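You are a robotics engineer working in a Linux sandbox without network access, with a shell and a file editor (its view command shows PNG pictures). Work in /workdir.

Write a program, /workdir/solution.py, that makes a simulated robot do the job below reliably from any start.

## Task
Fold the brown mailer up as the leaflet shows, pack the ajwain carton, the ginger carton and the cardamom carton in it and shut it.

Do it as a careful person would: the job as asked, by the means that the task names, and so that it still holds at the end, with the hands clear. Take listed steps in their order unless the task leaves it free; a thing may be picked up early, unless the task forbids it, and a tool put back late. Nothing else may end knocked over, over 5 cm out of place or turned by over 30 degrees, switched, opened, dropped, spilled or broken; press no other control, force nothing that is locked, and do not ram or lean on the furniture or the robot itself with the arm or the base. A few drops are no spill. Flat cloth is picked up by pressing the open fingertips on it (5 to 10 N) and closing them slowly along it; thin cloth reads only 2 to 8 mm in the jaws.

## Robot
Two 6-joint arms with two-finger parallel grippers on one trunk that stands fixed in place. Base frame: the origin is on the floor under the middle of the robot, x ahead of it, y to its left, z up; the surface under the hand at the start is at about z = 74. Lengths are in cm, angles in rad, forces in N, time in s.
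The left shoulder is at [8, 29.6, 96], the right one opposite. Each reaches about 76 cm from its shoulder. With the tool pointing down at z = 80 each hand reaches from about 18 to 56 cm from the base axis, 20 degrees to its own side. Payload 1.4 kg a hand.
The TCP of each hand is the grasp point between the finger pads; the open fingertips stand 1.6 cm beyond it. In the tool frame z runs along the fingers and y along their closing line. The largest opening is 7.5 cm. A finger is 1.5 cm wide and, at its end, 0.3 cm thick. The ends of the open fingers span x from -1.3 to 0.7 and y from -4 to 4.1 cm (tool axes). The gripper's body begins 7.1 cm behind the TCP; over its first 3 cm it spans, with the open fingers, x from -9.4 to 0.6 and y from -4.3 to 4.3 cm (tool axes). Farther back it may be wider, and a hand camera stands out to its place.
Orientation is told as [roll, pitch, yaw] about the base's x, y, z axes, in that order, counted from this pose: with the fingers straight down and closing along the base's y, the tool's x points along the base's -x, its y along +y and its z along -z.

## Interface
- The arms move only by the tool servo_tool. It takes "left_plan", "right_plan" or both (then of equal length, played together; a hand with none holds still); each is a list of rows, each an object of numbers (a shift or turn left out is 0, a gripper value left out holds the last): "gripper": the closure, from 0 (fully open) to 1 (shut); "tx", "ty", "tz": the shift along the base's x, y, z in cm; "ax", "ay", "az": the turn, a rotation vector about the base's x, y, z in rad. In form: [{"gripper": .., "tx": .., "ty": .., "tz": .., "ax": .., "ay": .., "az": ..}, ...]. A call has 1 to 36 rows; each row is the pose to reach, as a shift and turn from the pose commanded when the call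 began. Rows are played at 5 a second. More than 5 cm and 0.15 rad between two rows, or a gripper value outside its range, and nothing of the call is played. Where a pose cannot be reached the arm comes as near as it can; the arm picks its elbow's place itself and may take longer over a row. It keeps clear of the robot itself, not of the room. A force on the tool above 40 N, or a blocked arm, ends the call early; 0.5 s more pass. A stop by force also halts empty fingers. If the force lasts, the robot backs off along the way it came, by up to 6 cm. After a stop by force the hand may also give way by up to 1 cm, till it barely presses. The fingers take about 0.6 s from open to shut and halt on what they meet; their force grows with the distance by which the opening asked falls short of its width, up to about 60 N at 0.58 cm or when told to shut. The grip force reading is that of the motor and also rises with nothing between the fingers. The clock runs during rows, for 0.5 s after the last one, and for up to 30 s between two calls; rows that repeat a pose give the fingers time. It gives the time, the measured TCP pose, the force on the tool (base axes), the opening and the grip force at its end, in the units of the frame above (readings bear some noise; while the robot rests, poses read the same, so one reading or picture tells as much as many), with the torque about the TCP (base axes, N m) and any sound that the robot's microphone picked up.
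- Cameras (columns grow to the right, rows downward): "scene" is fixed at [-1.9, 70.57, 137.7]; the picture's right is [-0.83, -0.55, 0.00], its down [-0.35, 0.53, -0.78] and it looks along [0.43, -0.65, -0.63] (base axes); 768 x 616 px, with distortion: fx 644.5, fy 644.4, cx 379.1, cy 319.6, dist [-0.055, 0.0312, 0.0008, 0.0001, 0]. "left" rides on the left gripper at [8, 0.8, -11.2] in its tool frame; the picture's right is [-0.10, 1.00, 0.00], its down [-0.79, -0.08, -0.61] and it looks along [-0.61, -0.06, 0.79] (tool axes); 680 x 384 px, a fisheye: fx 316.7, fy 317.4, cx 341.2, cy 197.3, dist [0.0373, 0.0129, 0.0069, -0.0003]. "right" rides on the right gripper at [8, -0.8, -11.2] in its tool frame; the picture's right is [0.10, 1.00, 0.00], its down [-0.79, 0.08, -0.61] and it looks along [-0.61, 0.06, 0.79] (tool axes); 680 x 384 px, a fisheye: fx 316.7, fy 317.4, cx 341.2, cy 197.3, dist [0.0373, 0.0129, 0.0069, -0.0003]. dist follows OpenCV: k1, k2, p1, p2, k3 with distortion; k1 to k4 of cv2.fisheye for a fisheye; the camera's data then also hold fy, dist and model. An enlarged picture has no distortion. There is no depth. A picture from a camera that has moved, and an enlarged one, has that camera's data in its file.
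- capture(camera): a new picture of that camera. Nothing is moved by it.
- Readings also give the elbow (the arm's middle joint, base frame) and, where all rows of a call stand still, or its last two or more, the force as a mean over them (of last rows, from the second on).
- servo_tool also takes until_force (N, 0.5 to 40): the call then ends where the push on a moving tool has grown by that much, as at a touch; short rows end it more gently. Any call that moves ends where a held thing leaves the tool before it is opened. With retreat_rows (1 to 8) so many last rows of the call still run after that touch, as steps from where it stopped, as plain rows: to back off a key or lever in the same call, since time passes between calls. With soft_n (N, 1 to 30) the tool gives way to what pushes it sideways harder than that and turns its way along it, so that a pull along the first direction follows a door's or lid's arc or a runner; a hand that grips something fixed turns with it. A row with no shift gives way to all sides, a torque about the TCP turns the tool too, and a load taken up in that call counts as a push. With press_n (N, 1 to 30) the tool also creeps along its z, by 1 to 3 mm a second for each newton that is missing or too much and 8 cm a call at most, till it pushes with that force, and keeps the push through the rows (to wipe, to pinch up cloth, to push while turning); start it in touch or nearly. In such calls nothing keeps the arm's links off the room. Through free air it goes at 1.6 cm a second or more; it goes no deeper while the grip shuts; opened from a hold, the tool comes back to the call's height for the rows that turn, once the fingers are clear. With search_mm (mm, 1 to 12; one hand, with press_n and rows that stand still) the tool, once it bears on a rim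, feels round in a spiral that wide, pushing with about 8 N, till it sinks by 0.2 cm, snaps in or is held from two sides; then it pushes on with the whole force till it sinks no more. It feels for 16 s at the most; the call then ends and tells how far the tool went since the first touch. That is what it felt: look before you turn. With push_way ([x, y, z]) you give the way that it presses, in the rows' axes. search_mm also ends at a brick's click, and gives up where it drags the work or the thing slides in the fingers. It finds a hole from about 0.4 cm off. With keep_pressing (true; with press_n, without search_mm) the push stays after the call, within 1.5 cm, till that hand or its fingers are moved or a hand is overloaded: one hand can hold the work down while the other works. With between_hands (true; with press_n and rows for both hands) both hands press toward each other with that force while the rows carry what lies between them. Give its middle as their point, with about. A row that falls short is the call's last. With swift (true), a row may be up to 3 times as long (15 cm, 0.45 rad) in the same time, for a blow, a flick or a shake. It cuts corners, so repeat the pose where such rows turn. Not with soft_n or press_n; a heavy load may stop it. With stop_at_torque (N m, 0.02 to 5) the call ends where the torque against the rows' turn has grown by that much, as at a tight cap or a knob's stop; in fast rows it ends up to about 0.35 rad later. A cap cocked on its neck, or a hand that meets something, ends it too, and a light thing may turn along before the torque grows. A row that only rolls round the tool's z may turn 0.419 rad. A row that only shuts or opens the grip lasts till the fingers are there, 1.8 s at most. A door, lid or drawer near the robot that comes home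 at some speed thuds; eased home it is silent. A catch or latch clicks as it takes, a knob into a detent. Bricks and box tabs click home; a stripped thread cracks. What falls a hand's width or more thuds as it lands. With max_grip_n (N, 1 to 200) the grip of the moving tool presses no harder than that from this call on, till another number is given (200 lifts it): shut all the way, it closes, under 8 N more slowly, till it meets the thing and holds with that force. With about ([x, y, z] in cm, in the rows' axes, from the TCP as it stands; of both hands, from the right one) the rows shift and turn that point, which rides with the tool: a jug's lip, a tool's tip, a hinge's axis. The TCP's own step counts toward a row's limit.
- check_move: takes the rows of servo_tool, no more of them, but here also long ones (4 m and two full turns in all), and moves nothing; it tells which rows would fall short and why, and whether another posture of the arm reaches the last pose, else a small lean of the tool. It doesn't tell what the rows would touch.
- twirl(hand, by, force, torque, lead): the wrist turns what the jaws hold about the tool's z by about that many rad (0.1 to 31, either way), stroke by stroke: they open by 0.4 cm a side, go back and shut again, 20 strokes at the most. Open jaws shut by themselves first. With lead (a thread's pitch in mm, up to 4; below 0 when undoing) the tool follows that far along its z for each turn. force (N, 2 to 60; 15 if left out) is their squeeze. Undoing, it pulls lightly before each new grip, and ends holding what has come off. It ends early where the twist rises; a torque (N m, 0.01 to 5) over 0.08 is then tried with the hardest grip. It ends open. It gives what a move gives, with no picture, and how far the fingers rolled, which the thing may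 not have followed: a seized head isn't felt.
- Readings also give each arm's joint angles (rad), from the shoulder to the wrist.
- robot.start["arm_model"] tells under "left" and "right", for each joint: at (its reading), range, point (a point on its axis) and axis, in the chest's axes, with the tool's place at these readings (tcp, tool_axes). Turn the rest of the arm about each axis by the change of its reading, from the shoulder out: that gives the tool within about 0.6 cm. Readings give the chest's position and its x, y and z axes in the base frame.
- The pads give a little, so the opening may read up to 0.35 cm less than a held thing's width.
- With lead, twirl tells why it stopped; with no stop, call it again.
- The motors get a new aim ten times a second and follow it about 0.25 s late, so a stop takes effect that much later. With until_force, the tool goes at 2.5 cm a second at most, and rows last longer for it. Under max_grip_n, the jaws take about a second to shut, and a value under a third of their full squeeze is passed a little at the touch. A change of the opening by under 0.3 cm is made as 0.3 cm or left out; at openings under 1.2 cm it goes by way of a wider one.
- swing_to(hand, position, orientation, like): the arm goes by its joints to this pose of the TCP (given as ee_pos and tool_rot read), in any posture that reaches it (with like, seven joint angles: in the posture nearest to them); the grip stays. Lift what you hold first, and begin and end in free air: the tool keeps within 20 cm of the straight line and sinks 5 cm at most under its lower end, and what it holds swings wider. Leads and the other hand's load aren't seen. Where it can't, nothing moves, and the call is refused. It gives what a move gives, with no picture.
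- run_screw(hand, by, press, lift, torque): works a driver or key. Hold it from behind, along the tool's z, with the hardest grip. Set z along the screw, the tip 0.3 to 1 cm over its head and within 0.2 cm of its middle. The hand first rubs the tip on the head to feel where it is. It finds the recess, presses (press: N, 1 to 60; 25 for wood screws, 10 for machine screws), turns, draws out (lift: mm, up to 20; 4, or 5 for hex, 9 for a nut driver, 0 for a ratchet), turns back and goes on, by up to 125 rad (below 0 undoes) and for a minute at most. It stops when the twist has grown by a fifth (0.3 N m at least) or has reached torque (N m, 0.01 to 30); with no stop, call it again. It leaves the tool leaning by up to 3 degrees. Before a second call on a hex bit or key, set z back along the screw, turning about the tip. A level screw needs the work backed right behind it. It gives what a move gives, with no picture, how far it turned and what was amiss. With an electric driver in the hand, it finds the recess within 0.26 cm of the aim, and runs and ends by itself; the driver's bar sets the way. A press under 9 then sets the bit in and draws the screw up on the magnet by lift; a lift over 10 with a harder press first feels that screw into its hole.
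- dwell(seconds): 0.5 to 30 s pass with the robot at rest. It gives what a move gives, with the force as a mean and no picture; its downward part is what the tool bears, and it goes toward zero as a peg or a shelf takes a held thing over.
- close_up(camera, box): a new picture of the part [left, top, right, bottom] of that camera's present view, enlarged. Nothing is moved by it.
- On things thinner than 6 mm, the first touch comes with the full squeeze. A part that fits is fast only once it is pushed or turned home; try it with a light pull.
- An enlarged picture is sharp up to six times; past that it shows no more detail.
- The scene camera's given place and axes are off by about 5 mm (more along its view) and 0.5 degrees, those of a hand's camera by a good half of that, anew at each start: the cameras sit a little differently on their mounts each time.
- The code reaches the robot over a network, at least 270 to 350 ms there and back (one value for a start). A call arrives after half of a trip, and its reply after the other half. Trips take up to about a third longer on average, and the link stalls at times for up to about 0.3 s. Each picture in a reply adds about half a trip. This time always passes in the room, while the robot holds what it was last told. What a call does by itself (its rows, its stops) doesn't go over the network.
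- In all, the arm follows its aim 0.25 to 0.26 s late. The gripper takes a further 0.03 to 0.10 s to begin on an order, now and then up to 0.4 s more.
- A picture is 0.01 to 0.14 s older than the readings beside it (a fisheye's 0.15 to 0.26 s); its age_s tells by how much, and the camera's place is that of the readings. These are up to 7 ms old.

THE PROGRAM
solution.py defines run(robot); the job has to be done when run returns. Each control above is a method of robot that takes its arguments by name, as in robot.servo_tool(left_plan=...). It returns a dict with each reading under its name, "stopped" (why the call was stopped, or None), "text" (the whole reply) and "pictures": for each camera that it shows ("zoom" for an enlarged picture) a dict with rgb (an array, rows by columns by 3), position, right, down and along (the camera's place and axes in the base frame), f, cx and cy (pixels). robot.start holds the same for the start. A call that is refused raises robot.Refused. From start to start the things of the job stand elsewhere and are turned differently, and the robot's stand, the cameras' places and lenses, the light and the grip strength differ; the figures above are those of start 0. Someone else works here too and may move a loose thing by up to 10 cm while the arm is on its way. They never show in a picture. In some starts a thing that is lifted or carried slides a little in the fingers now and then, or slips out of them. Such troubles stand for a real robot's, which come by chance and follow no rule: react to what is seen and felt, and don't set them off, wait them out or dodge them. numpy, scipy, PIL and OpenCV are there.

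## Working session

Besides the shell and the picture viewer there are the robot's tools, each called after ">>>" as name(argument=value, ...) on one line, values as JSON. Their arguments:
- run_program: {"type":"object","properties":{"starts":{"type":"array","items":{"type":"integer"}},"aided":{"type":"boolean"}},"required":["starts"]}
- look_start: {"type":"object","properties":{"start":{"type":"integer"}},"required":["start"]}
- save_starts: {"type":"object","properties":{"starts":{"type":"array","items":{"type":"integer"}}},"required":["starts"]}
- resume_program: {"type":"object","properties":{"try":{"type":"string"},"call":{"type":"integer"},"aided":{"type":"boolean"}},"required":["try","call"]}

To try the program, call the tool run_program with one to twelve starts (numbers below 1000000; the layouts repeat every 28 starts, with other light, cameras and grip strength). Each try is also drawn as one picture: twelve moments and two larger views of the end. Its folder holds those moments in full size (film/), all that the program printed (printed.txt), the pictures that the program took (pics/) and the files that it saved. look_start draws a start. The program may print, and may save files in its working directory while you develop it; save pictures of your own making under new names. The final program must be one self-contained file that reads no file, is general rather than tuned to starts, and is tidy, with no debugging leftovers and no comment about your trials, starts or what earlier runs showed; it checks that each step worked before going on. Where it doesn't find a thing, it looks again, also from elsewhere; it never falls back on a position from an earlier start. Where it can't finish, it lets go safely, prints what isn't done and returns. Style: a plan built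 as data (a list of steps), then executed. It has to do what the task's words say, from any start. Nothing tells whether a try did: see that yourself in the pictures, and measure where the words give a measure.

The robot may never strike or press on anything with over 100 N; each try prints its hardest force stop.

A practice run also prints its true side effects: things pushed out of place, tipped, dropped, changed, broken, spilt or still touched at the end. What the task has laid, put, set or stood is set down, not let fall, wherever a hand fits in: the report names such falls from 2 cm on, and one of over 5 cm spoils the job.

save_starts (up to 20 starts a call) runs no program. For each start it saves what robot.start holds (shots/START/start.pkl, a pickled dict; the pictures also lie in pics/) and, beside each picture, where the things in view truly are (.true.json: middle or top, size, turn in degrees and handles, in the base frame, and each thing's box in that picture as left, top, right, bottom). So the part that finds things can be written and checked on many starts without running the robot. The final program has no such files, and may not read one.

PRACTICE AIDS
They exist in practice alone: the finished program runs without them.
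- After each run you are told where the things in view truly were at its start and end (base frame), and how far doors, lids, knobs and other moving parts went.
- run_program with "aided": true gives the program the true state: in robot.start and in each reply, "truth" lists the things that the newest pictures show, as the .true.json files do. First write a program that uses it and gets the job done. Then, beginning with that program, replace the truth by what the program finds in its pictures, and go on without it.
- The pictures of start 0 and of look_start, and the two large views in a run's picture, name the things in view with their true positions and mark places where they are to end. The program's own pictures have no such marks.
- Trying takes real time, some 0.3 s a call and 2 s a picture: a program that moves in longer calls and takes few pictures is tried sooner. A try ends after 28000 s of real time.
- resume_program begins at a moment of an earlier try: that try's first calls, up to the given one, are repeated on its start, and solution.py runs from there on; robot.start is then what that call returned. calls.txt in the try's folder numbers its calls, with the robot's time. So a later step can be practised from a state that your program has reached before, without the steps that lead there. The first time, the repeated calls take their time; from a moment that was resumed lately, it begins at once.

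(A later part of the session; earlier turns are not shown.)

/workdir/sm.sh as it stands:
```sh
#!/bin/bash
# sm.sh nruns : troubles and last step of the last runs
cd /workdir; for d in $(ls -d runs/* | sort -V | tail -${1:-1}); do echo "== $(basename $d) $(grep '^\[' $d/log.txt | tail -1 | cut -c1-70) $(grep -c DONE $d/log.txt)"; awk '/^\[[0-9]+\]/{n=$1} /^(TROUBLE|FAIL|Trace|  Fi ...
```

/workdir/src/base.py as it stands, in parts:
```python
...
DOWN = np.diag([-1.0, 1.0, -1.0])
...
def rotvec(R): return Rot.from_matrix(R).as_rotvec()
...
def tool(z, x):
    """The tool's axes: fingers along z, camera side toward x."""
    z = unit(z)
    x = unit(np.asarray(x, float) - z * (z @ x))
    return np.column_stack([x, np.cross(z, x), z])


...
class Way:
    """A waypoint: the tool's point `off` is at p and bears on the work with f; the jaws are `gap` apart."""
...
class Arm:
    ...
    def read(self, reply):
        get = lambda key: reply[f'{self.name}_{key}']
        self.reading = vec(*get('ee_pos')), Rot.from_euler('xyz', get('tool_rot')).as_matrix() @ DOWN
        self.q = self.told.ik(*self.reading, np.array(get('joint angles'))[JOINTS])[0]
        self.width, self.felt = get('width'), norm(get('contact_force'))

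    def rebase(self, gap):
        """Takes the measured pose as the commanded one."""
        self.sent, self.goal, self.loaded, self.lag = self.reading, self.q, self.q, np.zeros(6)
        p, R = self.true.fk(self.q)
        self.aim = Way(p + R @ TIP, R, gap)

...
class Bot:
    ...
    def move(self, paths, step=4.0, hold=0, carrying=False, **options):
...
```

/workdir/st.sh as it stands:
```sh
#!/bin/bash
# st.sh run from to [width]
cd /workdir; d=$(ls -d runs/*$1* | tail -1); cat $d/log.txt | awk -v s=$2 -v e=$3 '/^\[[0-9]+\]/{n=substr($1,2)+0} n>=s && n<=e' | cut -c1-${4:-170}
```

>>> run_program(starts=[5,21,0,12], aided=true)

```text
start 5: the program ran to its end; ended at 878 s after 393 calls; force stops 1, the hardest at 40 N; side effects: mailer is still touched; picture: runs/096_start5/film.png
truly, at the start (base frame, cm): brown mailer middle [40.6, 1.7, 74.1], turned -111.0 degrees; ajwain carton middle [35.4, 27.9, 74.8], turned 58.0 degrees; brown mailer inside top [41.0, 1.6, 74.3], turned -111.0 degrees; ginger carton middle [48.4, 36.1, 74.8], turned 94.0 degrees; cardamom carton middle [43.6, -29.1, 74.8], turned -123.0 degrees; brown mailer left front ear middle [36.5, 16.2, 74.1], turned to -0.0 degrees (shut 90.0, open 0.0); brown mailer left wall top middle [47.0, 18.0, 74.1], turned to 0.0 degrees (shut 90.0, open 0.0); brown mailer left outer wall middle [45.5, 14.3, 74.1], turned to -0.0 degrees (shut 90.0, open 0.0); brown mailer left inner wall middle [48.4, 21.6, 74.1], turned to 0.0 degrees (shut 90.0, open 0.0); brown mailer front wall middle [32.0, 5.1, 74.1], turned to -0.0 degrees (shut 90.0, open 0.0); brown mailer left back ear middle [53.5, 9.6, 74.1], turned to 0.0 degrees (shut 90.0, open 0.0); brown mailer right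 inner wall middle [32.8, -18.2, 74.1], turned to 0.0 degrees (shut 90.0, open 0.0); brown mailer right front ear middle [27.7, -6.2, 74.1], turned to -0.0 degrees (shut 90.0, open 0.0); brown mailer back wall middle [49.3, -1.7, 74.1], turned to -0.0 degrees (shut 90.0, open 0.0); brown mailer right wall top middle [34.3, -14.6, 74.1], turned to 0.0 degrees (shut 90.0, open 0.0); brown mailer right outer wall middle [35.7, -10.9, 74.1], turned to -0.0 degrees (shut 90.0, open 0.0)
truly, at the end (base frame, cm): brown mailer middle [38.3, -0.2, 74.1], turned -71.0 degrees; ajwain carton middle [39.8, 45.6, 74.8], turned 1.0 degrees; brown mailer inside top [38.7, -0.1, 74.3], turned -71.0 degrees; ginger carton middle [53.5, 45.5, 74.8], turned -1.0 degrees; brown mailer right front ear middle [38.3, -10.1, 77.8], turned to 92.3 degrees (shut 90.0, open 0.0); brown mailer right back ear middle [44.7, -8.0, 77.9], turned to 90.7 degrees (shut 90.0, open 0.0); brown mailer front wall middle [32.9, -2.1, 77.8], turned to 87.9 degrees (shut 90.0, open 0.0); brown mailer right outer wall middle [42.7, -12.8, 75.1], turned to 15.7 degrees (shut 90.0, open 0.0); brown mailer back wall middle [44.1, 1.8, 77.8], turned to 83.8 degrees (shut 90.0, open 0.0); brown mailer right wall top middle [43.9, -16.5, 76.2], turned to 1.0 degrees (shut 90.0, open 0.0); brown mailer left lid wing middle [42.1, 13.1, 86.7], turned to 8.0 degrees (shut 90.0, open 0.0); brown mailer left front ear middle [32.1, 7.9, 77.8], turned to 86.8 degrees (shut 90.0, open 0.0); brown mailer lid middle [46.1, 2.5, 86.6], turned to -12.7 degrees (shut 90.0, open 0.0); brown mailer right lid wing middle [49.8, -8.3, 86.6], turned to -0.0 degrees (shut 90.0, open 0.0); brown mailer left back ear middle [38.6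, 10.1, 77.9], turned to 86.5 degrees (shut 90.0, open 0.0); brown mailer right inner wall middle [45.1, -20.0, 77.4], turned to 1.1 degrees (shut 90.0, open 0.0)
truly, parts that move: brown mailer left front ear turns from 90 (shut) to 0 (open) degrees: -0 at the start, -62.2 to 149.2 on the way, 86.8 at the end; brown mailer left wall top turns from 90 (shut) to 0 (open) degrees: 0 at the start, -0.1 to 50.6 on the way, 23.6 at the end; brown mailer left outer wall turns from 90 (shut) to 0 (open) degrees: -0 at the start, -0 to 90.3 on the way, 47.9 at the end; brown mailer left inner wall turns from 90 (shut) to 0 (open) degrees: 0 at the start, 0 to 13.7 on the way, 1.4 at the end; brown mailer front wall turns from 90 (shut) to 0 (open) degrees: -0 at the start, -0 to 156.4 on the way, 87.9 at the end; brown mailer left back ear turns from 90 (shut) to 0 (open) degrees: 0 at the start, -68.6 to 148.7 on the way, 86.5 at the end; brown mailer right inner wall turns from 90 (shut) to 0 (open) degrees: 0 at the start, 0 to 8.5 on the way, 1.1 at the end; brown mailer right front ear turns from 90 (shut) to 0 (open) degrees: -0 at the start, -62.2 to 158.4 on the way, 92.3 at the end
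The left hand did not get clear: a move fell short: ["left hand out of reach, approached as far as the arm can: row 3 (row 3: the arm would meet the robot's body; short by 0.3 cm and 0.0 rad)"]

start 21: the program ran to its end; ended at 1171 s after 553 calls; force stops 0; side effects: mailer front is still touched; mailer left dust is still touched; picture: runs/096_start21/film.png
truly, at the start (base frame, cm): brown mailer middle [44.2, -9.6, 74.1], turned -24.0 degrees; ajwain carton middle [23.2, 13.3, 74.8], turned 24.0 degrees; brown mailer inside top [44.4, -9.2, 74.3], turned -24.0 degrees; ginger carton middle [25.4, 33.5, 74.8], turned -61.0 degrees; cardamom carton middle [22.4, -41.4, 74.8], turned -121.0 degrees; brown mailer front wall middle [40.4, -18.0, 74.1], turned to 0.0 degrees (shut 90.0, open 0.0); brown mailer left inner wall middle [24.7, -0.8, 74.1], turned to 0.0 degrees (shut 90.0, open 0.0); brown mailer left wall top middle [28.2, -2.4, 74.1], turned to 0.0 degrees (shut 90.0, open 0.0); brown mailer left front ear middle [29.5, -13.0, 74.1], turned to -0.0 degrees (shut 90.0, open 0.0); brown mailer left outer wall middle [31.9, -4.1, 74.1], turned to -0.0 degrees (shut 90.0, open 0.0); brown mailer left back ear middle [37.0, 3.7, 74.1], turned to 0.0 degrees (shut 90.0, open 0.0); brown mailer left lid wing middle [41.3, 11.9, 74.1], turned to 0.0 degrees (shut 90.0, open 0.0); brown mailer right front ear middle [51.4, -22.8, 74.1], turned to -0.0 degrees (shut 90.0, open 0.0); brown mailer back wall middle [48.0, -1.1, 74.1], turned to -0.0 degrees (shut 90.0, open 0.0); brown mailer right outer wall middle [56.5, -15.1, 74.1], turned to -0.0 degrees (shut 90.0, open 0.0); brown mailer right wall top middle [60.2, -16.7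, 74.1], turned to 0.0 degrees (shut 90.0, open 0.0)
truly, at the end (base frame, cm): brown mailer middle [40.3, -2.9, 74.1], turned -90.0 degrees; ajwain carton middle [41.2, -8.7, 75.1], turned 1.0 degrees; brown mailer inside top [40.7, -2.9, 74.3], turned -90.0 degrees; ginger carton middle [41.1, 3.6, 75.1], turned 0.0 degrees; cardamom carton middle [41.0, -3.2, 75.1], turned -179.0 degrees; brown mailer left lid wing middle [45.1, 3.8, 87.1], turned to 137.0 degrees (shut 90.0, open 0.0); brown mailer right front ear middle [37.2, -12.5, 77.7], turned to 89.5 degrees (shut 90.0, open 0.0); brown mailer front wall middle [34.7, -3.0, 77.8], turned to 90.0 degrees (shut 90.0, open 0.0); brown mailer right wall top middle [40.4, -12.5, 81.5], turned to 89.9 degrees (shut 90.0, open 0.0); brown mailer right inner wall middle [40.4, -12.1, 77.9], turned to 89.5 degrees (shut 90.0, open 0.0); brown mailer lid middle [47.0, -2.9, 86.9], turned to -9.4 degrees (shut 90.0, open 0.0); brown mailer right outer wall middle [40.4, -12.8, 77.8], turned to 89.6 degrees (shut 90.0, open 0.0); brown mailer tuck flap middle [47.8, -2.9, 95.5], turned to 11.8 degrees (shut 90.0, open 0.0); brown mailer left wall top middle [40.2, 6.6, 81.5], turned to 88.8 degrees (shut 90.0, open 0.0); brown mailer left back ear middle [43.4, 6.6, 77.7], turned to 89.5 degrees (shut 90.0, open 0.0); brown mailer back wall middle [46.0, -2.9, 77.8], turned to 89.4 degrees (shut 90.0, open 0.0)
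truly, parts that move: brown mailer front wall turns from 90 (shut) to 0 (open) degrees: 0 at the start, 0 to 151.5 on the way, 90 at the end; brown mailer left inner wall turns from 90 (shut) to 0 (open) degrees: 0 at the start, 0 to 108.4 on the way, 90.6 at the end; brown mailer left wall top turns from 90 (shut) to 0 (open) degrees: 0 at the start, 0 to 98.3 on the way, 88.8 at the end; brown mailer left front ear turns from 90 (shut) to 0 (open) degrees: -0 at the start, -45.3 to 152.1 on the way, 89.5 at the end; brown mailer left outer wall turns from 90 (shut) to 0 (open) degrees: -0 at the start, -0 to 90.3 on the way, 89.6 at the end; brown mailer left back ear turns from 90 (shut) to 0 (open) degrees: 0 at the start, -56.3 to 152.7 on the way, 89.5 at the end; brown mailer left lid wing turns from 90 (shut) to 0 (open) degrees: 0 at the start, -0.6 to 137 on the way, 137 at the end; brown mailer right front ear turns from 90 (shut) to 0 (open) degrees: -0 at the start, -45.3 to 156.9 on the way, 89.5 at the end

start 0: the program ran to its end; ended at 344 s after 224 calls; force stops 0; side effects: none; picture: runs/096_start0/film.png
truly, at the start (base frame, cm): brown mailer middle [43.7, 1.6, 74.1], turned -68.0 degrees; ajwain carton middle [25.9, 29.6, 74.8], turned 24.0 degrees; brown mailer inside top [44.1, 1.7, 74.3], turned -68.0 degrees; ginger carton middle [31.0, 40.2, 74.8], turned -130.0 degrees; cardamom carton middle [35.0, -31.8, 74.8], turned 28.0 degrees; brown mailer left inner wall middle [35.6, 21.4, 74.1], turned to 0.0 degrees (shut 90.0, open 0.0); brown mailer left wall top middle [37.1, 17.8, 74.1], turned to 0.0 degrees (shut 90.0, open 0.0); brown mailer left outer wall middle [38.6, 14.1, 74.1], turned to -0.0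 degrees (shut 90.0, open 0.0); brown mailer left front ear middle [30.7, 9.2, 74.1], turned to -0.0 degrees (shut 90.0, open 0.0); brown mailer left back ear middle [47.6, 16.2, 74.1], turned to 0.0 degrees (shut 90.0, open 0.0); brown mailer left lid wing middle [56.4, 19.1, 74.1], turned to 0.0 degrees (shut 90.0, open 0.0); brown mailer front wall middle [35.2, -1.9, 74.1], turned to 0.0 degrees (shut 90.0, open 0.0); brown mailer right front ear middle [39.8, -13.0, 74.1], turned to -0.0 degrees (shut 90.0, open 0.0); brown mailer back wall middle [52.4, 5.1, 74.1], turned to -0.0 degrees (shut 90.0, open 0.0); brown mailer right inner wall middle [51.9, -18.2, 74.1], turned to 0.0 degrees (shut 90.0, open 0.0); brown mailer right wall top middle [50.4, -14.6, 74.1], turned to 0.0 degrees (shut 90.0, open 0.0)
truly, at the end (base frame, cm): brown mailer middle [41.7, -6.5, 74.1], turned -24.0 degrees; ajwain carton middle [44.0, 45.7, 74.8], turned 0.0 degrees; brown mailer inside top [41.9, -6.1, 74.3], turned -24.0 degrees; ginger carton middle [56.2, 45.5, 74.8], turned -180.0 degrees; cardamom carton middle [40.0, -45.9, 74.8], turned 0.0 degrees; brown mailer right front ear middle [49.0, -19.7, 75.0], turned to 0.0 degrees (shut 90.0, open 0.0); brown mailer front wall middle [38.0, -14.9, 75.0], turned to 13.9 degrees (shut 90.0, open 0.0); brown mailer left lid wing middle [38.9, 14.9, 74.2], turned to 0.1 degrees (shut 90.0, open 0.0); brown mailer tuck flap middle [52.9, 18.2, 75.0], turned to 14.1 degrees (shut 90.0, open 0.0); brown mailer lid middle [49.3, 10.3, 74.2], turned to -0.0 degrees (shut 90.0, open 0.0); brown mailer right outer wall middle [54.0, -12.1, 74.2], turned to 0.0 degrees (shut 90.0, open 0.0); brown mailer left back ear middle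 [34.5, 6.8, 74.2], turned to 0.1 degrees (shut 90.0, open 0.0); brown mailer right wall top middle [57.7, -13.7, 74.2], turned to -0.0 degrees (shut 90.0, open 0.0); brown mailer left front ear middle [27.1, -9.8, 75.0], turned to 0.0 degrees (shut 90.0, open 0.0); brown mailer right inner wall middle [61.2, -15.3, 74.2], turned to -0.0 degrees (shut 90.0, open 0.0); brown mailer back wall middle [45.6, 2.0, 74.2], turned to 0.0 degrees (shut 90.0, open 0.0)
truly, parts that move: brown mailer left inner wall turns from 90 (shut) to 0 (open) degrees: 0 at the start, 0 to 0 on the way, 0 at the end; brown mailer left wall top turns from 90 (shut) to 0 (open) degrees: 0 at the start, 0 to 0 on the way, -0 at the end; brown mailer left outer wall turns from 90 (shut) to 0 (open) degrees: -0 at the start, -0 to -0 on the way, 0 at the end; brown mailer left front ear turns from 90 (shut) to 0 (open) degrees: -0 at the start, -0 to -0 on the way, 0 at the end; brown mailer left back ear turns from 90 (shut) to 0 (open) degrees: 0 at the start, 0 to 0.1 on the way, 0.1 at the end; brown mailer left lid wing turns from 90 (shut) to 0 (open) degrees: 0 at the start, 0 to 0.1 on the way, 0.1 at the end; brown mailer front wall turns from 90 (shut) to 0 (open) degrees: 0 at the start, 0 to 35.7 on the way, 13.9 at the end; brown mailer right front ear turns from 90 (shut) to 0 (open) degrees: -0 at the start, -0 to -0 on the way, 0 at the end

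start 12: the program ran to its end; ended at 842 s after 362 calls; force stops 1, the hardest at 57 N; side effects: none; picture: runs/096_start12/film.png
truly, at the start (base frame, cm): brown mailer middle [35.5, -16.6, 74.1], turned -45.0 degrees; ajwain carton middle [37.2, 27.9, 74.8], turned 44.0 degrees; brown mailer inside top [35.8, -16.3, 74.3], turned -45.0 degrees; ginger carton middle [51.1, 22.9, 74.8], turned -146.0 degrees; cardamom carton middle [37.5, -42.8, 74.8], turned 104.0 degrees; brown mailer front wall middle [28.9, -23.1, 74.1], turned to 0.0 degrees (shut 90.0, open 0.0); brown mailer right front ear middle [37.5, -31.6, 74.1], turned to -0.0 degrees (shut 90.0, open 0.0); brown mailer right outer wall middle [45.0, -26.2, 74.1], turned to -0.0 degrees (shut 90.0, open 0.0); brown mailer left front ear middle [20.5, -14.5, 74.1], turned to -0.0 degrees (shut 90.0, open 0.0); brown mailer back wall middle [42.1, -10.0, 74.1], turned to -0.0 degrees (shut 90.0, open 0.0); brown mailer left inner wall middle [20.4, -1.4, 74.1], turned to 0.0 degrees (shut 90.0, open 0.0); brown mailer left back ear middle [33.5, -1.6, 74.1], turned to 0.0 degrees (shut 90.0, open 0.0); brown mailer right wall top middle [47.8, -29.0, 74.1], turned to 0.0 degrees (shut 90.0, open 0.0); brown mailer left outer wall middle [26.0, -7.0, 74.1], turned to -0.0 degrees (shut 90.0, open 0.0); brown mailer left wall top middle [23.2, -4.2, 74.1], turned to 0.0 degrees (shut 90.0, open 0.0); brown mailer right back ear middle [50.5, -18.7, 74.1], turned to 0.0 degrees (shut 90.0, open 0.0)
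truly, at the end (base frame, cm): brown mailer middle [36.3, -9.1, 74.1], turned -76.0 degrees; ajwain carton middle [39.9, 45.7, 74.8], turned 0.0 degrees; brown mailer inside top [36.7, -9.0, 74.3], turned -76.0 degrees; ginger carton middle [54.8, 45.5, 74.8], turned 177.0 degrees; cardamom carton middle [37.5, -42.8, 74.8], turned 104.0 degrees; brown mailer right front ear middle [35.0, -20.0, 78.1], turned to 73.3 degrees (shut 90.0, open 0.0); brown mailer right lid wing middle [47.7, -18.0, 86.4], turned to 0.0 degrees (shut 90.0, open 0.0); brown mailer right inner wall middle [41.5, -29.5, 77.0], turned to 0.8 degrees (shut 90.0, open 0.0); brown mailer right wall top middle [40.5, -25.8, 76.0], turned to 0.7 degrees (shut 90.0, open 0.0); brown mailer left lid wing middle [42.1, 4.1, 86.4], turned to 0.9 degrees (shut 90.0, open 0.0); brown mailer right outer wall middle [39.6, -22.1, 75.0], turned to 13.9 degrees (shut 90.0, open 0.0); brown mailer right back ear middle [42.5, -17.8, 78.1], turned to 80.2 degrees (shut 90.0, open 0.0); brown mailer left inner wall middle [32.1, 7.4, 80.0], turned to 4.2 degrees (shut 90.0, open 0.0); brown mailer front wall middle [30.1, -10.7, 77.7], turned to 78.4 degrees (shut 90.0, open 0.0); brown mailer left wall top middle [32.1, 7.4, 76.1], turned to 73.8 degrees (shut 90.0, open 0.0); brown mailer lid middle [44.9, -6.9, 86.5], turned to -8.6 degrees (shut 90.0, open 0.0)
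truly, parts that move: brown mailer front wall turns from 90 (shut) to 0 (open) degrees: 0 at the start, 0 to 152.1 on the way, 78.4 at the end; brown mailer right front ear turns from 90 (shut) to 0 (open) degrees: -0 at the start, -47.5 to 156.8 on the way, 73.3 at the end; brown mailer right outer wall turns from 90 (shut) to 0 (open) degrees: -0 at the start, -0 to 39.3 on the way, 13.9 at the end; brown mailer left front ear turns from 90 (shut) to 0 (open) degrees: -0 at the start, -47.5 to 149.2 on the way, 75 at the end; brown mailer back wall turns from 90 (shut) to 0 (open) degrees: -0 at the start, -0 to 148.7 on the way, 78.8 at the end; brown mailer left inner wall turns from 90 (shut) to 0 (open) degrees: 0 at the start, 0 to 20.3 on the way, 4.2 at the end; brown mailer left back ear turns from 90 (shut) to 0 (open) degrees: 0 at the start, -34.2 to 158 on the way, 71.8 at the end; brown mailer right wall top turns from 90 (shut) to 0 (open) degrees: 0 at the start, 0 to 9.3 on the way, 0.7 at the end
The left hand did not get clear: a move fell short: ['left hand out of reach, approached as far as the arm can: row 1 (row 1: the arm would meet the other arm; short by 0.8 cm and 0.052 rad)']
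The right hand did not get clear: a move fell short: ['right hand out of reach, approached as far as the arm can: row 1 (row 1: the arm would meet the other arm; short by 3.3 cm and 0.0 rad)']
```

```bash
cd /workdir && ./sm.sh 4
```

```text
== 096_start0 [7] raise the back wall call 211 t=330 0
  [2] TROUBLE the jaws missed the ginger carton
  [7] TROUBLE the left hand cannot reach [48. 24. 89.]
  [7] TROUBLE the left hand cannot reach [48. 24. 89.]
  [7] TROUBLE the left hand cannot reach [48. 24. 89.]
== 096_start5 [16] roll and lock the left side call 339 t=733 0
  [7] TROUBLE a move ended early: stopped in row 6 (right hand): the force on the tool passed its limit at 40 N (the readings are 
  [16] TROUBLE the left inner wall has caught
  [16] TROUBLE a move fell short: ["left hand out of reach, approached as far as the arm can: row 22 (row 22: the arm would meet t
  [16] TROUBLE the left hand cannot reach [45. 16. 86.]
The left hand did not get clear: a move fell short: ["left hand out of reach, approached as far as the arm can: row 3 (row 3: the arm would meet the r
== 096_start12 [16] roll and lock the left side call 294 t=678 0
  [16] TROUBLE a move fell short: ['left hand out of reach, approached as far as the arm can: row 2 (row 2: the arm would meet the
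  [16] TROUBLE a move fell short: ['right hand out of reach, approached as far as the arm can: row 4 (row 4: the arm would meet th
  [16] TROUBLE a move ended early: stopped in row 16 (right hand): the force on the tool passed its limit at 57 N (the readings ar
  [16] FAIL Trouble('a move ended early: stopped in row 16 (right hand): the force on the tool passed its limit at 57 N (the readi
The left hand did not get clear: a move fell short: ['left hand out of reach, approached as far as the arm can: row 1 (row 1: the arm would meet the o
The right hand did not get clear: a move fell short: ['right hand out of reach, approached as far as the arm can: row 1 (row 1: the arm would meet the
== 096_start21 [24] fold the left lid wing call 518 t=1072 0
  [17] TROUBLE the tabs of the right side did not click
  [24] TROUBLE the left hand cannot reach [45.  3. 89.]
  [24] TROUBLE the left hand cannot reach [46.  2. 88.]
  [24] TROUBLE the left hand cannot reach [46.  2. 88.]
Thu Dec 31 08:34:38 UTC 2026
```

```bash
cd /workdir; ./st.sh 096_start5 16 16 200 | head -14; echo; ./st.sh 096_start12 15 16 220 | head -22; echo; ./st.sh 096_start21 17 24 170 | grep -v -E 'every row|in jaws|squeezed|holding|saw'; ./st.sh 096_start0 2 2 150 | grep -v every | head -8;  ./st.sh 096_start0 7 7 | head -5; ./st.sh 096_start5 7 7 | grep -B4 -A2 STOP
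```

```text
[16] roll and lock the left side call 339 t=733
  holding right 25
  nudged B=90 lw=7 |l -10.1,5.8,8.2 e-0.3,-0.2,-1.6 P6,8,-4 |r 5.3,-0.8,0.6 P-0,0,-24
  look16 40.8,0.4,-90 leak0.1 err 0.1,-0.1,-0.3 lbe:82/86 rfe:88/92 rbe:83/91
  holding right 26
  up M-0.1,-0.1 y0 lfe=90 lbe=90 lo=90 lt=14 li=12 lw=1 |l -8.5,2.6,12.4 e-0.7,-0.2,-1.2 P-2,-5,5 |r 5.3,-0.8,0.6 P-0,0,-23
TROUBLE the left inner wall has caught
  fail lt=46 li=14 |l -5.1,2.7,11.3 e0.4,-0.1,-0.6 P-8,-10,9
  look17 40.8,0.6,-90 leak1.6 err 0.1,0.1,-0.2 B:68/89 lbe:82/87 lt:2/24 rfe:86/92 rbe:84/91
  holding right 26
  nudged M0.8,-3.0 y19 B=84 Lid=-13 lfe=87 lbe=86 lo=48 lt=24 li=1 lw=18 |l -11.3,7.9,8.4 e-1.5,1.9,-1.4 P7,2,-2 |r 6.0,-2.0,0.6 e0.7,-1.3,0.2 P-1,1,-27
  look18 38.0,-0.0,-71 leak0.5 err 0.2,0.1,-0.0 lbe:81/86 lt:2/24 lw:0/8 rfe:83/92 rbe:82/91
  holding right 26
TROUBLE a move fell short: ["left hand out of reach, approached as far as the arm can: row 22 (row 22: the arm would meet the robot's body; short by 3.5 cm and 0.0 rad)"]

[15] lift the edge of the right side call 276 t=631
  squeezed 0.27 M-0.1,0.2 y-0 |l -4.2,-5.7,4.8 P0,-0,1 |r 27.5,-3.0,0.7 P0,-0,1
  holding left 25
  bent M-0.5,0.3 y1 F=89 ro=39 rt=9 ri=8 |l -5.3,-0.7,0.5 P-0,-0,-23 |r 19.1,2.8,10.1 P-0,-0,1
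  look13 40.8,0.1,-91 leak0.1 err 0.1,0.1,0.5 Lid:-14/-9 lfe:91/87
  end M0.1,-0.1 y-1 ro=17 rt=1 ri=1
[16] roll and lock the left side call 294 t=678
  holding right 23
  nudged B=88 lw=4 |l -9.8,5.8,9.3 e0,-0.2,-0.5 P0,-1,-0 |r 5.0,-0.9,0.3 P1,-0,-22
  look14 40.8,-0.1,-91 leak0.2 err 0.1,-0.1,0.4 Lid:-14/-9 lfe:90/87
  holding right 23
  up M-0.1,-0.1 y-0 B=87 lo=90 lt=13 li=12 lw=1 |l -7.8,2.8,13.7 P1,-1,-0 |r 5.1,-1.0,0.3 P1,-0,-22
TROUBLE a move fell short: ['left hand out of reach, approached as far as the arm can: row 2 (row 2: the arm would meet the other arm; short by 0.6 cm and 0.017 rad)']
  fail lfe=89 lo=87 lt=92 li=20 |l -7.5,3.0,6.1 P0,0,0
  look15 40.6,0.6,-91 leak0.9 err -0.1,0.6,0.6 Lid:-14/-9 lo:53/49 lt:2/51 li:2/7
  holding right 23
  nudged M0.6,0.1 y-1 B=90 lfe=87 lbe=91 lo=61 lt=70 li=10 lw=3 |l -10.0,5.5,8.5 e-0.2,-0.5,-1.3 P3,2,-4 |r 5.0,-1.0,0.3 P1,-0,-22
  look16 40.6,0.4,-91 leak1.0 err -0.1,0.4,0.6 Lid:-14/-9 lt:2/51 li:2/7
  holding right 23
  up M0.4,0.1 y-1 B=87 lo=68 lt=58 li=7 lw=1 |l -7.9,2.2,12.3 e-0.2,-0.6,-1.3 P4,3,-1
  rolled B=88 lfe=102 lbe=102 lo=-0 lt=154 li=14 |l -8.1,2.4,2.1 e-0.6,-0.4,-0.4 P2,3,-5
TROUBLE a move fell short: ['right hand out of reach, approached as far as the arm can: row 4 (row 4: the arm would meet the other arm; short by 1.5 cm and 0.035 rad)']

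[17] roll and lock the right side call 348 t=747
  up ro=90 rt=11 ri=10 |l -5.6,-0.6,0.4 P0,-0,-22 |r 7.9,3.0,13.6 P-2,1,-1
  rolled rfe=90 rt=99 ri=59 |r 7.1,4.0,3.7 e-0.4,1.2,1.2 P-1,0,-3
  pressed 16 o89.9 t69.5 i108.0 F87.5 B88.0 9 17
  pressed 20 o90.0 t68.3 i111.7 F86.3 B88.0 10 21
  pressed 20 o89.8 t69.8 i108.0 F87.0 B88.0 10 20
  pressed 24 o90.0 t68.8 i111.3 F86.4 B88.0 8 24
  pressed 24 o89.9 t69.5 i109.2 F87.0 B88.0 10 23
  home o89.9 t69.5 i109.2 F87.1 B88.0
TROUBLE the tabs of the right side did not click
  fail M-0.3,0.5 y-0 rfe=90 rt=69 ri=109 |l -15.0,-4.6,14.3 P-0,-0,1
  look16 39.8,-0.4,-90 leak0.4 err -0.2,-0.2,0.5 Lid:-14/-10 lbe:81/90 rbe:81/90
  pressed 16 o89.9 t69.4 i109.5 F87.4 B87.3 10 22
  pressed 20 o90.1 t72.2 i107.9 F87.4 B87.3 10 22
   TEXT heard: click, click
  pressed 20 o89.6 t90.9 i89.0 F89.1 B87.3 10 22
  home o89.6 t90.9 i89.0 F89.2 B87.3
  look17 40.0,-0.3,-90 leak2.3 err 0,-0.1,0.4 Lid:-14/-10 lbe:81/90 rbe:81/90
  end M-0.1,0.0 y-0 F=89 B=89 rt=90 ri=89
[18] pack the ajwain carton call 403 t=862
  put ajw(1.8,0.5,1.2,-1 tilt1) |l 1.9,-0.8,0.6 e-0.3,-0.2,-0.4 P0,-0,0
  shoved M1.6,0.3 y1 ajw(4.5,0.9,1.1,5) |l 3.8,-0.6,1.0 P1,-0,-1
  look18 40.3,-2.0,-88 leak1.9 err 0,-0.1,0.8 Lid:-14/-10 lbe:81/90 rbe:81/90
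  end M-0.1,0.0 y-1
[19] pack the ginger carton call 433 t=911
  put ajw(4.5,0.9,1.2,5) gin(-2.7,0.3,1.2,0 tilt1) |l -2.5,-0.8,0.5 e-0.5,-0.2,-0.3 P0,-0,0
  look19 40.5,-1.9,-88 leak5.7 err 0,-0.1,0.8 Lid:-14/-10 lbe:81/90 rbe:81/90
  end ajw(4.5,0.8,1.1,5) gin(-2.6,0.2,1.1,0)
[20] make room for the third carton call 457 t=950
  shoved M0.0,0.3 y0 ajw(6.3,0.8,1.1,2) gin(-6.3,0.6,1.1,-5) |r 0,-0.5,0.9 P-0,-0,-0
  look20 40.7,-2.1,-88 leak4.4 err -0.1,-0.1,0.1 Lid:-14/-10 lbe:81/90 rbe:81/90
  end M-0.1,0.1 y-0
[21] pack the cardamom carton call 468 t=973
  put car(0.2,0.7,1.1,0) |r 0.1,-0.8,0.8 P-0,1,-2
  look21 40.7,-2.1,-88 leak4.6 err -0.1,-0.1,0.0 lbe:81/90 rbe:81/90
  end ajw(6.3,0.9,1.1,2) gin(-6.3,0.7,1.1,-5)
[22] draw the left carton off its wall call 492 t=1010
  pinned gin(-6.3,0.7,1.2,-5) |r 9.4,-3.6,8.0 P-0,0,-20
  drawn gin(-6.2,0.6,1.2,-5) |l -3.6,-1.3,0.9 e0.7,-1.0,-1.7 P0,-0,1
   gin(-6.5,0.8,1.2,-1) |l -22.2,-4.5,10.9 P0,0,-0
   gin(-6.5,0.8,1.1,-1) |r 18.4,-5.7,14.9 P-0,0,0
  look22 40.8,-2.1,-88 leak4.5 err -0.1,-0.1,0.1 lbe:81/90 rbe:81/90
  end
[23] draw the right carton off its wall call 506 t=1042
  pinned ajw(6.3,0.9,1.2,2) |l -9.8,-3.5,7.5 e-0.4,0.1,-0.4 P1,-0,-20
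  drawn ajw(5.8,0.8,1.1,0) |r 3.9,-0.6,2.4 P-3,0,-7
   ajw(5.8,0.8,1.2,0) |r 22.0,-4.5,11.0 P0,-0,0
   ajw(5.8,0.8,1.1,0) |l -18.5,-5.4,14.8 P0,0,-0
  look23 40.7,-2.1,-88 leak4.7 err -0.1,-0.1,0.1 lbe:81/90 rbe:81/90
  end
[24] fold the left lid wing call 518 t=1072
TROUBLE the left hand cannot reach [45.  3. 89.]
  fail M0.4,0.3 y-2 F=90 lw=126 ajw(5.8,0.8,1.2,0) gin(-6.5,0.8,1.2,-1) |l -5.8,3.6,14.3 e-0.5,-0.1,-0.5 P3,1,0
  look24 40.7,-2.5,-89 leak6.0 err -0.2,-0.1,-0.1 Lid:-14/-9 lbe:81/90 lw:17/69 rbe:81/90
TROUBLE the left hand cannot reach [46.  2. 88.]
  fail M-0.1,0.1 y-1 Lid=-10 lw=135 ajw(5.8,0.9,1.1,1) gin(-6.5,0.8,1.1,0) car(0.2,0.7,1.1,1) |l -5.7,3.6,14.6 e-0.5,-0.1,-0.1 P3,2,-1
  look25 40.6,-2.5,-89 leak5.6 err -0.2,-0.1,-0.1 Lid:-14/-9 lbe:81/90 lw:17/76 rbe:81/90
TROUBLE the left hand cannot reach [46.  2. 88.]
  fail lw=137 car(0.3,0.7,1.1,1) |l -5.6,3.7,14.7 e-0.4,0.0,-0.1 P2,1,-1
[2] set the ginger carton aside call 72 t=103
  saw ginger [29.9 41.  50. ] err 0.1,0.7,-0
  saw ginger [29.9 41.  50. ] err 0.1,0.7,-0
  squeezed 2.41 |l -40.6,2.1,0.2 P-0,-0,1
TROUBLE the jaws missed the ginger carton
  fail
  saw ginger None
  saw ginger [23.9 34.1 51.5] err -0.2,0.7,-1
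[7] raise the back wall call 211 t=330
TROUBLE the left hand cannot reach [48. 24. 89.]
  fail
  look5 40.8,-6.3,-25 leak0.1 err 0.2,0.0,-0.8
TROUBLE the left hand cannot reach [48. 24. 89.]
[7] raise the back wall call 174 t=289
  holding left 24
  under Tk=16 |r 1.9,29.0,0.7 e-0.1,-0.5,0.4 P0,-2,-1
STOP stopped in row 6 (right hand): the force on the tool passed its limit at 40 N (the readings are from after the stop); the commanded pose is now the me
TROUBLE a move ended early: stopped in row 6 (right hand): the force on the tool passed its limit at 40 N (the readings are from after the stop); the commanded pose is no
  fail M0.1,-0.3 y-1 B=43 Lid=1 |l -1.7,-0.8,0.2 P-0,-0,-23 |r 1.7,18.2,12.0 P0,0,0
```

```bash
cd /workdir && cat src/base.py > solution.py && cat >> solution.py <<'E'
np.set_printoptions(precision=2, suppress=True, linewidth=200)
log=print
def run(robot):
    b=Bot(robot); a=b.arm['left']; R=tool((0,-0.6,-1),(-1,0,0))
    def show(t):
        print(t,'pos',a.reading[0]-a.sent[0],'rot',np.degrees(rotvec(a.reading[1]@a.sent[1].T)),'t',b.reply['time'])
    def sync(p,Q):
        b.reply=robot.swing_to(hand='left',position=list(map(float,p)),orientation=list(map(float,Rot.from_matrix(Q@DOWN).as_euler('xyz'))),like=list(map(float,b.reply['left_joint angles'])))
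        a.read(b.reply); a.sent=(p,Q); print('  ',b.reply['stopped'],[l for l in b.reply['text'].split('\n') if not l.startswith(('left','right','chest','time'))][:3])
    def tour(t):
        for z in (95,88): b.move({'left':[Way((36,38,z),R,3)]},hold=1); show(t)
    tour('first')
    sync(*a.sent); show('synced'); tour('after sync')
    try: b.move({'left':[Way((36,38,76),R,0),Way((36,38,74),R,0,(0,0,-60))]},step=2)
    except Trouble as e: print(e)
    show('stopped'); tour('after stop')
    a.rebase(3); sync(*a.sent); show('synced'); tour('after sync')
    try: b.move({'left':[Way((36,38,76),R,0),Way((36,38,74),R,0,(0,0,-60))]},step=2)
    except Trouble as e: print(e)
    sync(*a.sent); show('synced at table'); tour('after sync')
    try: b.move({'left':[Way((21,30,84),R,0)]},step=2)
    except Trouble as e: print(str(e)[:200])
    try: sync(*a.sent); show('synced at guard')
    except robot.Refused as e: print('refused',e)
    tour('after short')
E
```

```text
(no output)
```

>>> run_program(starts=[23], aided=true)

```text
start 23: the program ran to its end; ended at 37 s after 19 calls; force stops 2, the hardest at 43 N; side effects: none; picture: runs/097_start23/film.png
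truly, at the start (base frame, cm): brown mailer middle [43.7, -6.1, 74.1], turned -81.0 degrees; ajwain carton middle [53.4, 18.2, 74.8], turned 136.0 degrees; brown mailer inside top [44.1, -6.0, 74.3], turned -81.0 degrees; ginger carton middle [44.7, 37.7, 74.8], turned 56.0 degrees; cardamom carton middle [42.5, -41.9, 74.8], turned -119.0 degrees; brown mailer left front ear middle [32.7, 4.3, 74.1], turned to -0.0 degrees (shut 90.0, open 0.0); brown mailer left inner wall middle [40.3, 15.1, 74.1], turned to 0.0 degrees (shut 90.0, open 0.0); brown mailer left wall top middle [40.9, 11.2, 74.1], turned to 0.0 degrees (shut 90.0, open 0.0); brown mailer left outer wall middle [41.6, 7.3, 74.1], turned to -0.0 degrees (shut 90.0, open 0.0); brown mailer front wall middle [34.6, -7.6, 74.1], turned to 0.0 degrees (shut 90.0, open 0.0); brown mailer right front ear middle [36.6, -19.4, 74.1], turned to -0.0 degrees (shut 90.0, open 0.0); brown mailer right outer wall middle [45.9, -19.4, 74.1], turned to -0.0 degrees (shut 90.0, open 0.0); brown mailer left back ear middle [50.8, 7.3, 74.1], turned to 0.0 degrees (shut 90.0, open 0.0); brown mailer right wall top middle [46.6, -23.3, 74.1], turned to 0.0 degrees (shut 90.0, open 0.0); brown mailer right inner wall middle [47.2, -27.2, 74.1], turned to 0.0 degrees (shut 90.0, open 0.0); brown mailer back wall middle [52.9, -4.6, 74.1], turned to -0.0 degrees (shut 90.0, open 0.0)
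truly, at the end (base frame, cm): brown mailer middle [43.7, -6.1, 74.1], turned -81.0 degrees; ajwain carton middle [53.4, 18.2, 74.8], turned 136.0 degrees; brown mailer inside top [44.1, -6.0, 74.3], turned -81.0 degrees; ginger carton middle [44.7, 37.7, 74.8], turned 56.0 degrees; cardamom carton middle [42.5, -41.9, 74.8], turned -119.0 degrees; brown mailer front wall middle [34.6, -7.6, 74.1], turned to 0.0 degrees (shut 90.0, open 0.0); brown mailer right front ear middle [36.6, -19.4, 74.1], turned to -0.0 degrees (shut 90.0, open 0.0); brown mailer left inner wall middle [40.3, 15.1, 74.1], turned to 0.0 degrees (shut 90.0, open 0.0); brown mailer right outer wall middle [45.9, -19.4, 74.1], turned to -0.0 degrees (shut 90.0, open 0.0); brown mailer left front ear middle [32.7, 4.3, 74.1], turned to -0.0 degrees (shut 90.0, open 0.0); brown mailer right wall top middle [46.6, -23.3, 74.1], turned to 0.0 degrees (shut 90.0, open 0.0); brown mailer left wall top middle [40.9, 11.2, 74.1], turned to 0.0 degrees (shut 90.0, open 0.0); brown mailer right inner wall middle [47.2, -27.2, 74.1], turned to 0.0 degrees (shut 90.0, open 0.0); brown mailer left outer wall middle [41.6, 7.3, 74.1], turned to -0.0 degrees (shut 90.0, open 0.0); brown mailer back wall middle [52.9, -4.6, 74.1], turned to -0.0 degrees (shut 90.0, open 0.0); brown mailer right back ear middle [54.7, -16.4, 74.1], turned to 0.0 degrees (shut 90.0, open 0.0)
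truly, parts that move: brown mailer left front ear turns from 90 (shut) to 0 (open) degrees: -0 at the start, -0 to -0 on the way, -0 at the end; brown mailer left inner wall turns from 90 (shut) to 0 (open) degrees: 0 at the start, 0 to 0 on the way, 0 at the end; brown mailer left wall top turns from 90 (shut) to 0 (open) degrees: 0 at the start, 0 to 0 on the way, 0 at the end; brown mailer left outer wall turns from 90 (shut) to 0 (open) degrees: -0 at the start, -0 to -0 on the way, -0 at the end; brown mailer front wall turns from 90 (shut) to 0 (open) degrees: 0 at the start, 0 to 0 on the way, 0 at the end; brown mailer right front ear turns from 90 (shut) to 0 (open) degrees: -0 at the start, -0 to -0 on the way, -0 at the end; brown mailer right outer wall turns from 90 (shut) to 0 (open) degrees: -0 at the start, -0 to -0 on the way, -0 at the end; brown mailer left back ear turns from 90 (shut) to 0 (open) degrees: 0 at the start, 0 to 0 on the way, 0 at the end
first pos [-0.23  0.12  0.15] rot [ 0.65 -0.25  0.14] t 2.3
first pos [-0.05  0.27  0.46] rot [ 0.61 -0.46  0.06] t 3.7
   None []
synced pos [0.03 0.25 0.4 ] rot [ 0.61 -0.57 -0.06] t 4.8
after sync pos [-0.15  0.07 -0.68] rot [-0.15  0.84 -0.26] t 6.2
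after sync pos [0.05 0.11 0.4 ] rot [ 0.61 -0.78 -0.33] t 7.6
STOP stopped in row 19 (left hand): the force on the tool passed its limit at 43 N (the readings are from after the stop); the commanded pose is now the me
a move ended early: stopped in row 19 (left hand): the force on the tool passed its limit at 43 N (the readings are from after the stop); the commanded pose is now the measured one
stopped pos [0. 0. 0.] rot [0. 0. 0.] t 12.2
after stop pos [ 0.48  0.92 -1.92] rot [ 2.48 -0.9  -1.14] t 14.4
after stop pos [ 0.77  0.92 -0.79] rot [ 3.34 -2.58 -1.47] t 15.8
   None ['stops so far: 1, the hardest at 43 N']
synced pos [ 0.02 -0.03  0.03] rot [0. 0. 0.] t 16.8
after sync pos [-0.16  0.02 -0.58] rot [-0.1   0.95 -0.26] t 18.5
after sync pos [0.02 0.17 0.48] rot [ 0.61 -0.47 -0.05] t 19.9
STOP stopped in row 19 (left hand): the force on the tool passed its limit at 43 N (the readings are from after the stop); the commanded pose is now the me
a move ended early: stopped in row 19 (left hand): the force on the tool passed its limit at 43 N (the readings are from after the stop); the commanded pose is now the measured one
   None ['stops so far: 2, the hardest at 43 N']
synced at table pos [ 0.1   0.08 -0.1 ] rot [ 0.34 -0.23 -0.07] t 25.5
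after sync pos [-0.02 -0.02 -0.45] rot [0.08 0.56 0.08] t 27.8
after sync pos [0.2  0.17 0.54] rot [ 0.57 -0.74 -0.27] t 29.2
   None ['stops so far: 2, the hardest at 43 N']
synced at guard pos [ 0.03  0.12 -0.05] rot [ 0.16  0.54 -0.1 ] t 32.9
after short pos [-0.09 -0.09  0.  ] rot [-0.05 -0.29  0.16] t 35.1
after short pos [0.06 0.12 0.3 ] rot [ 0.   -0.89  0.19] t 36.5
```

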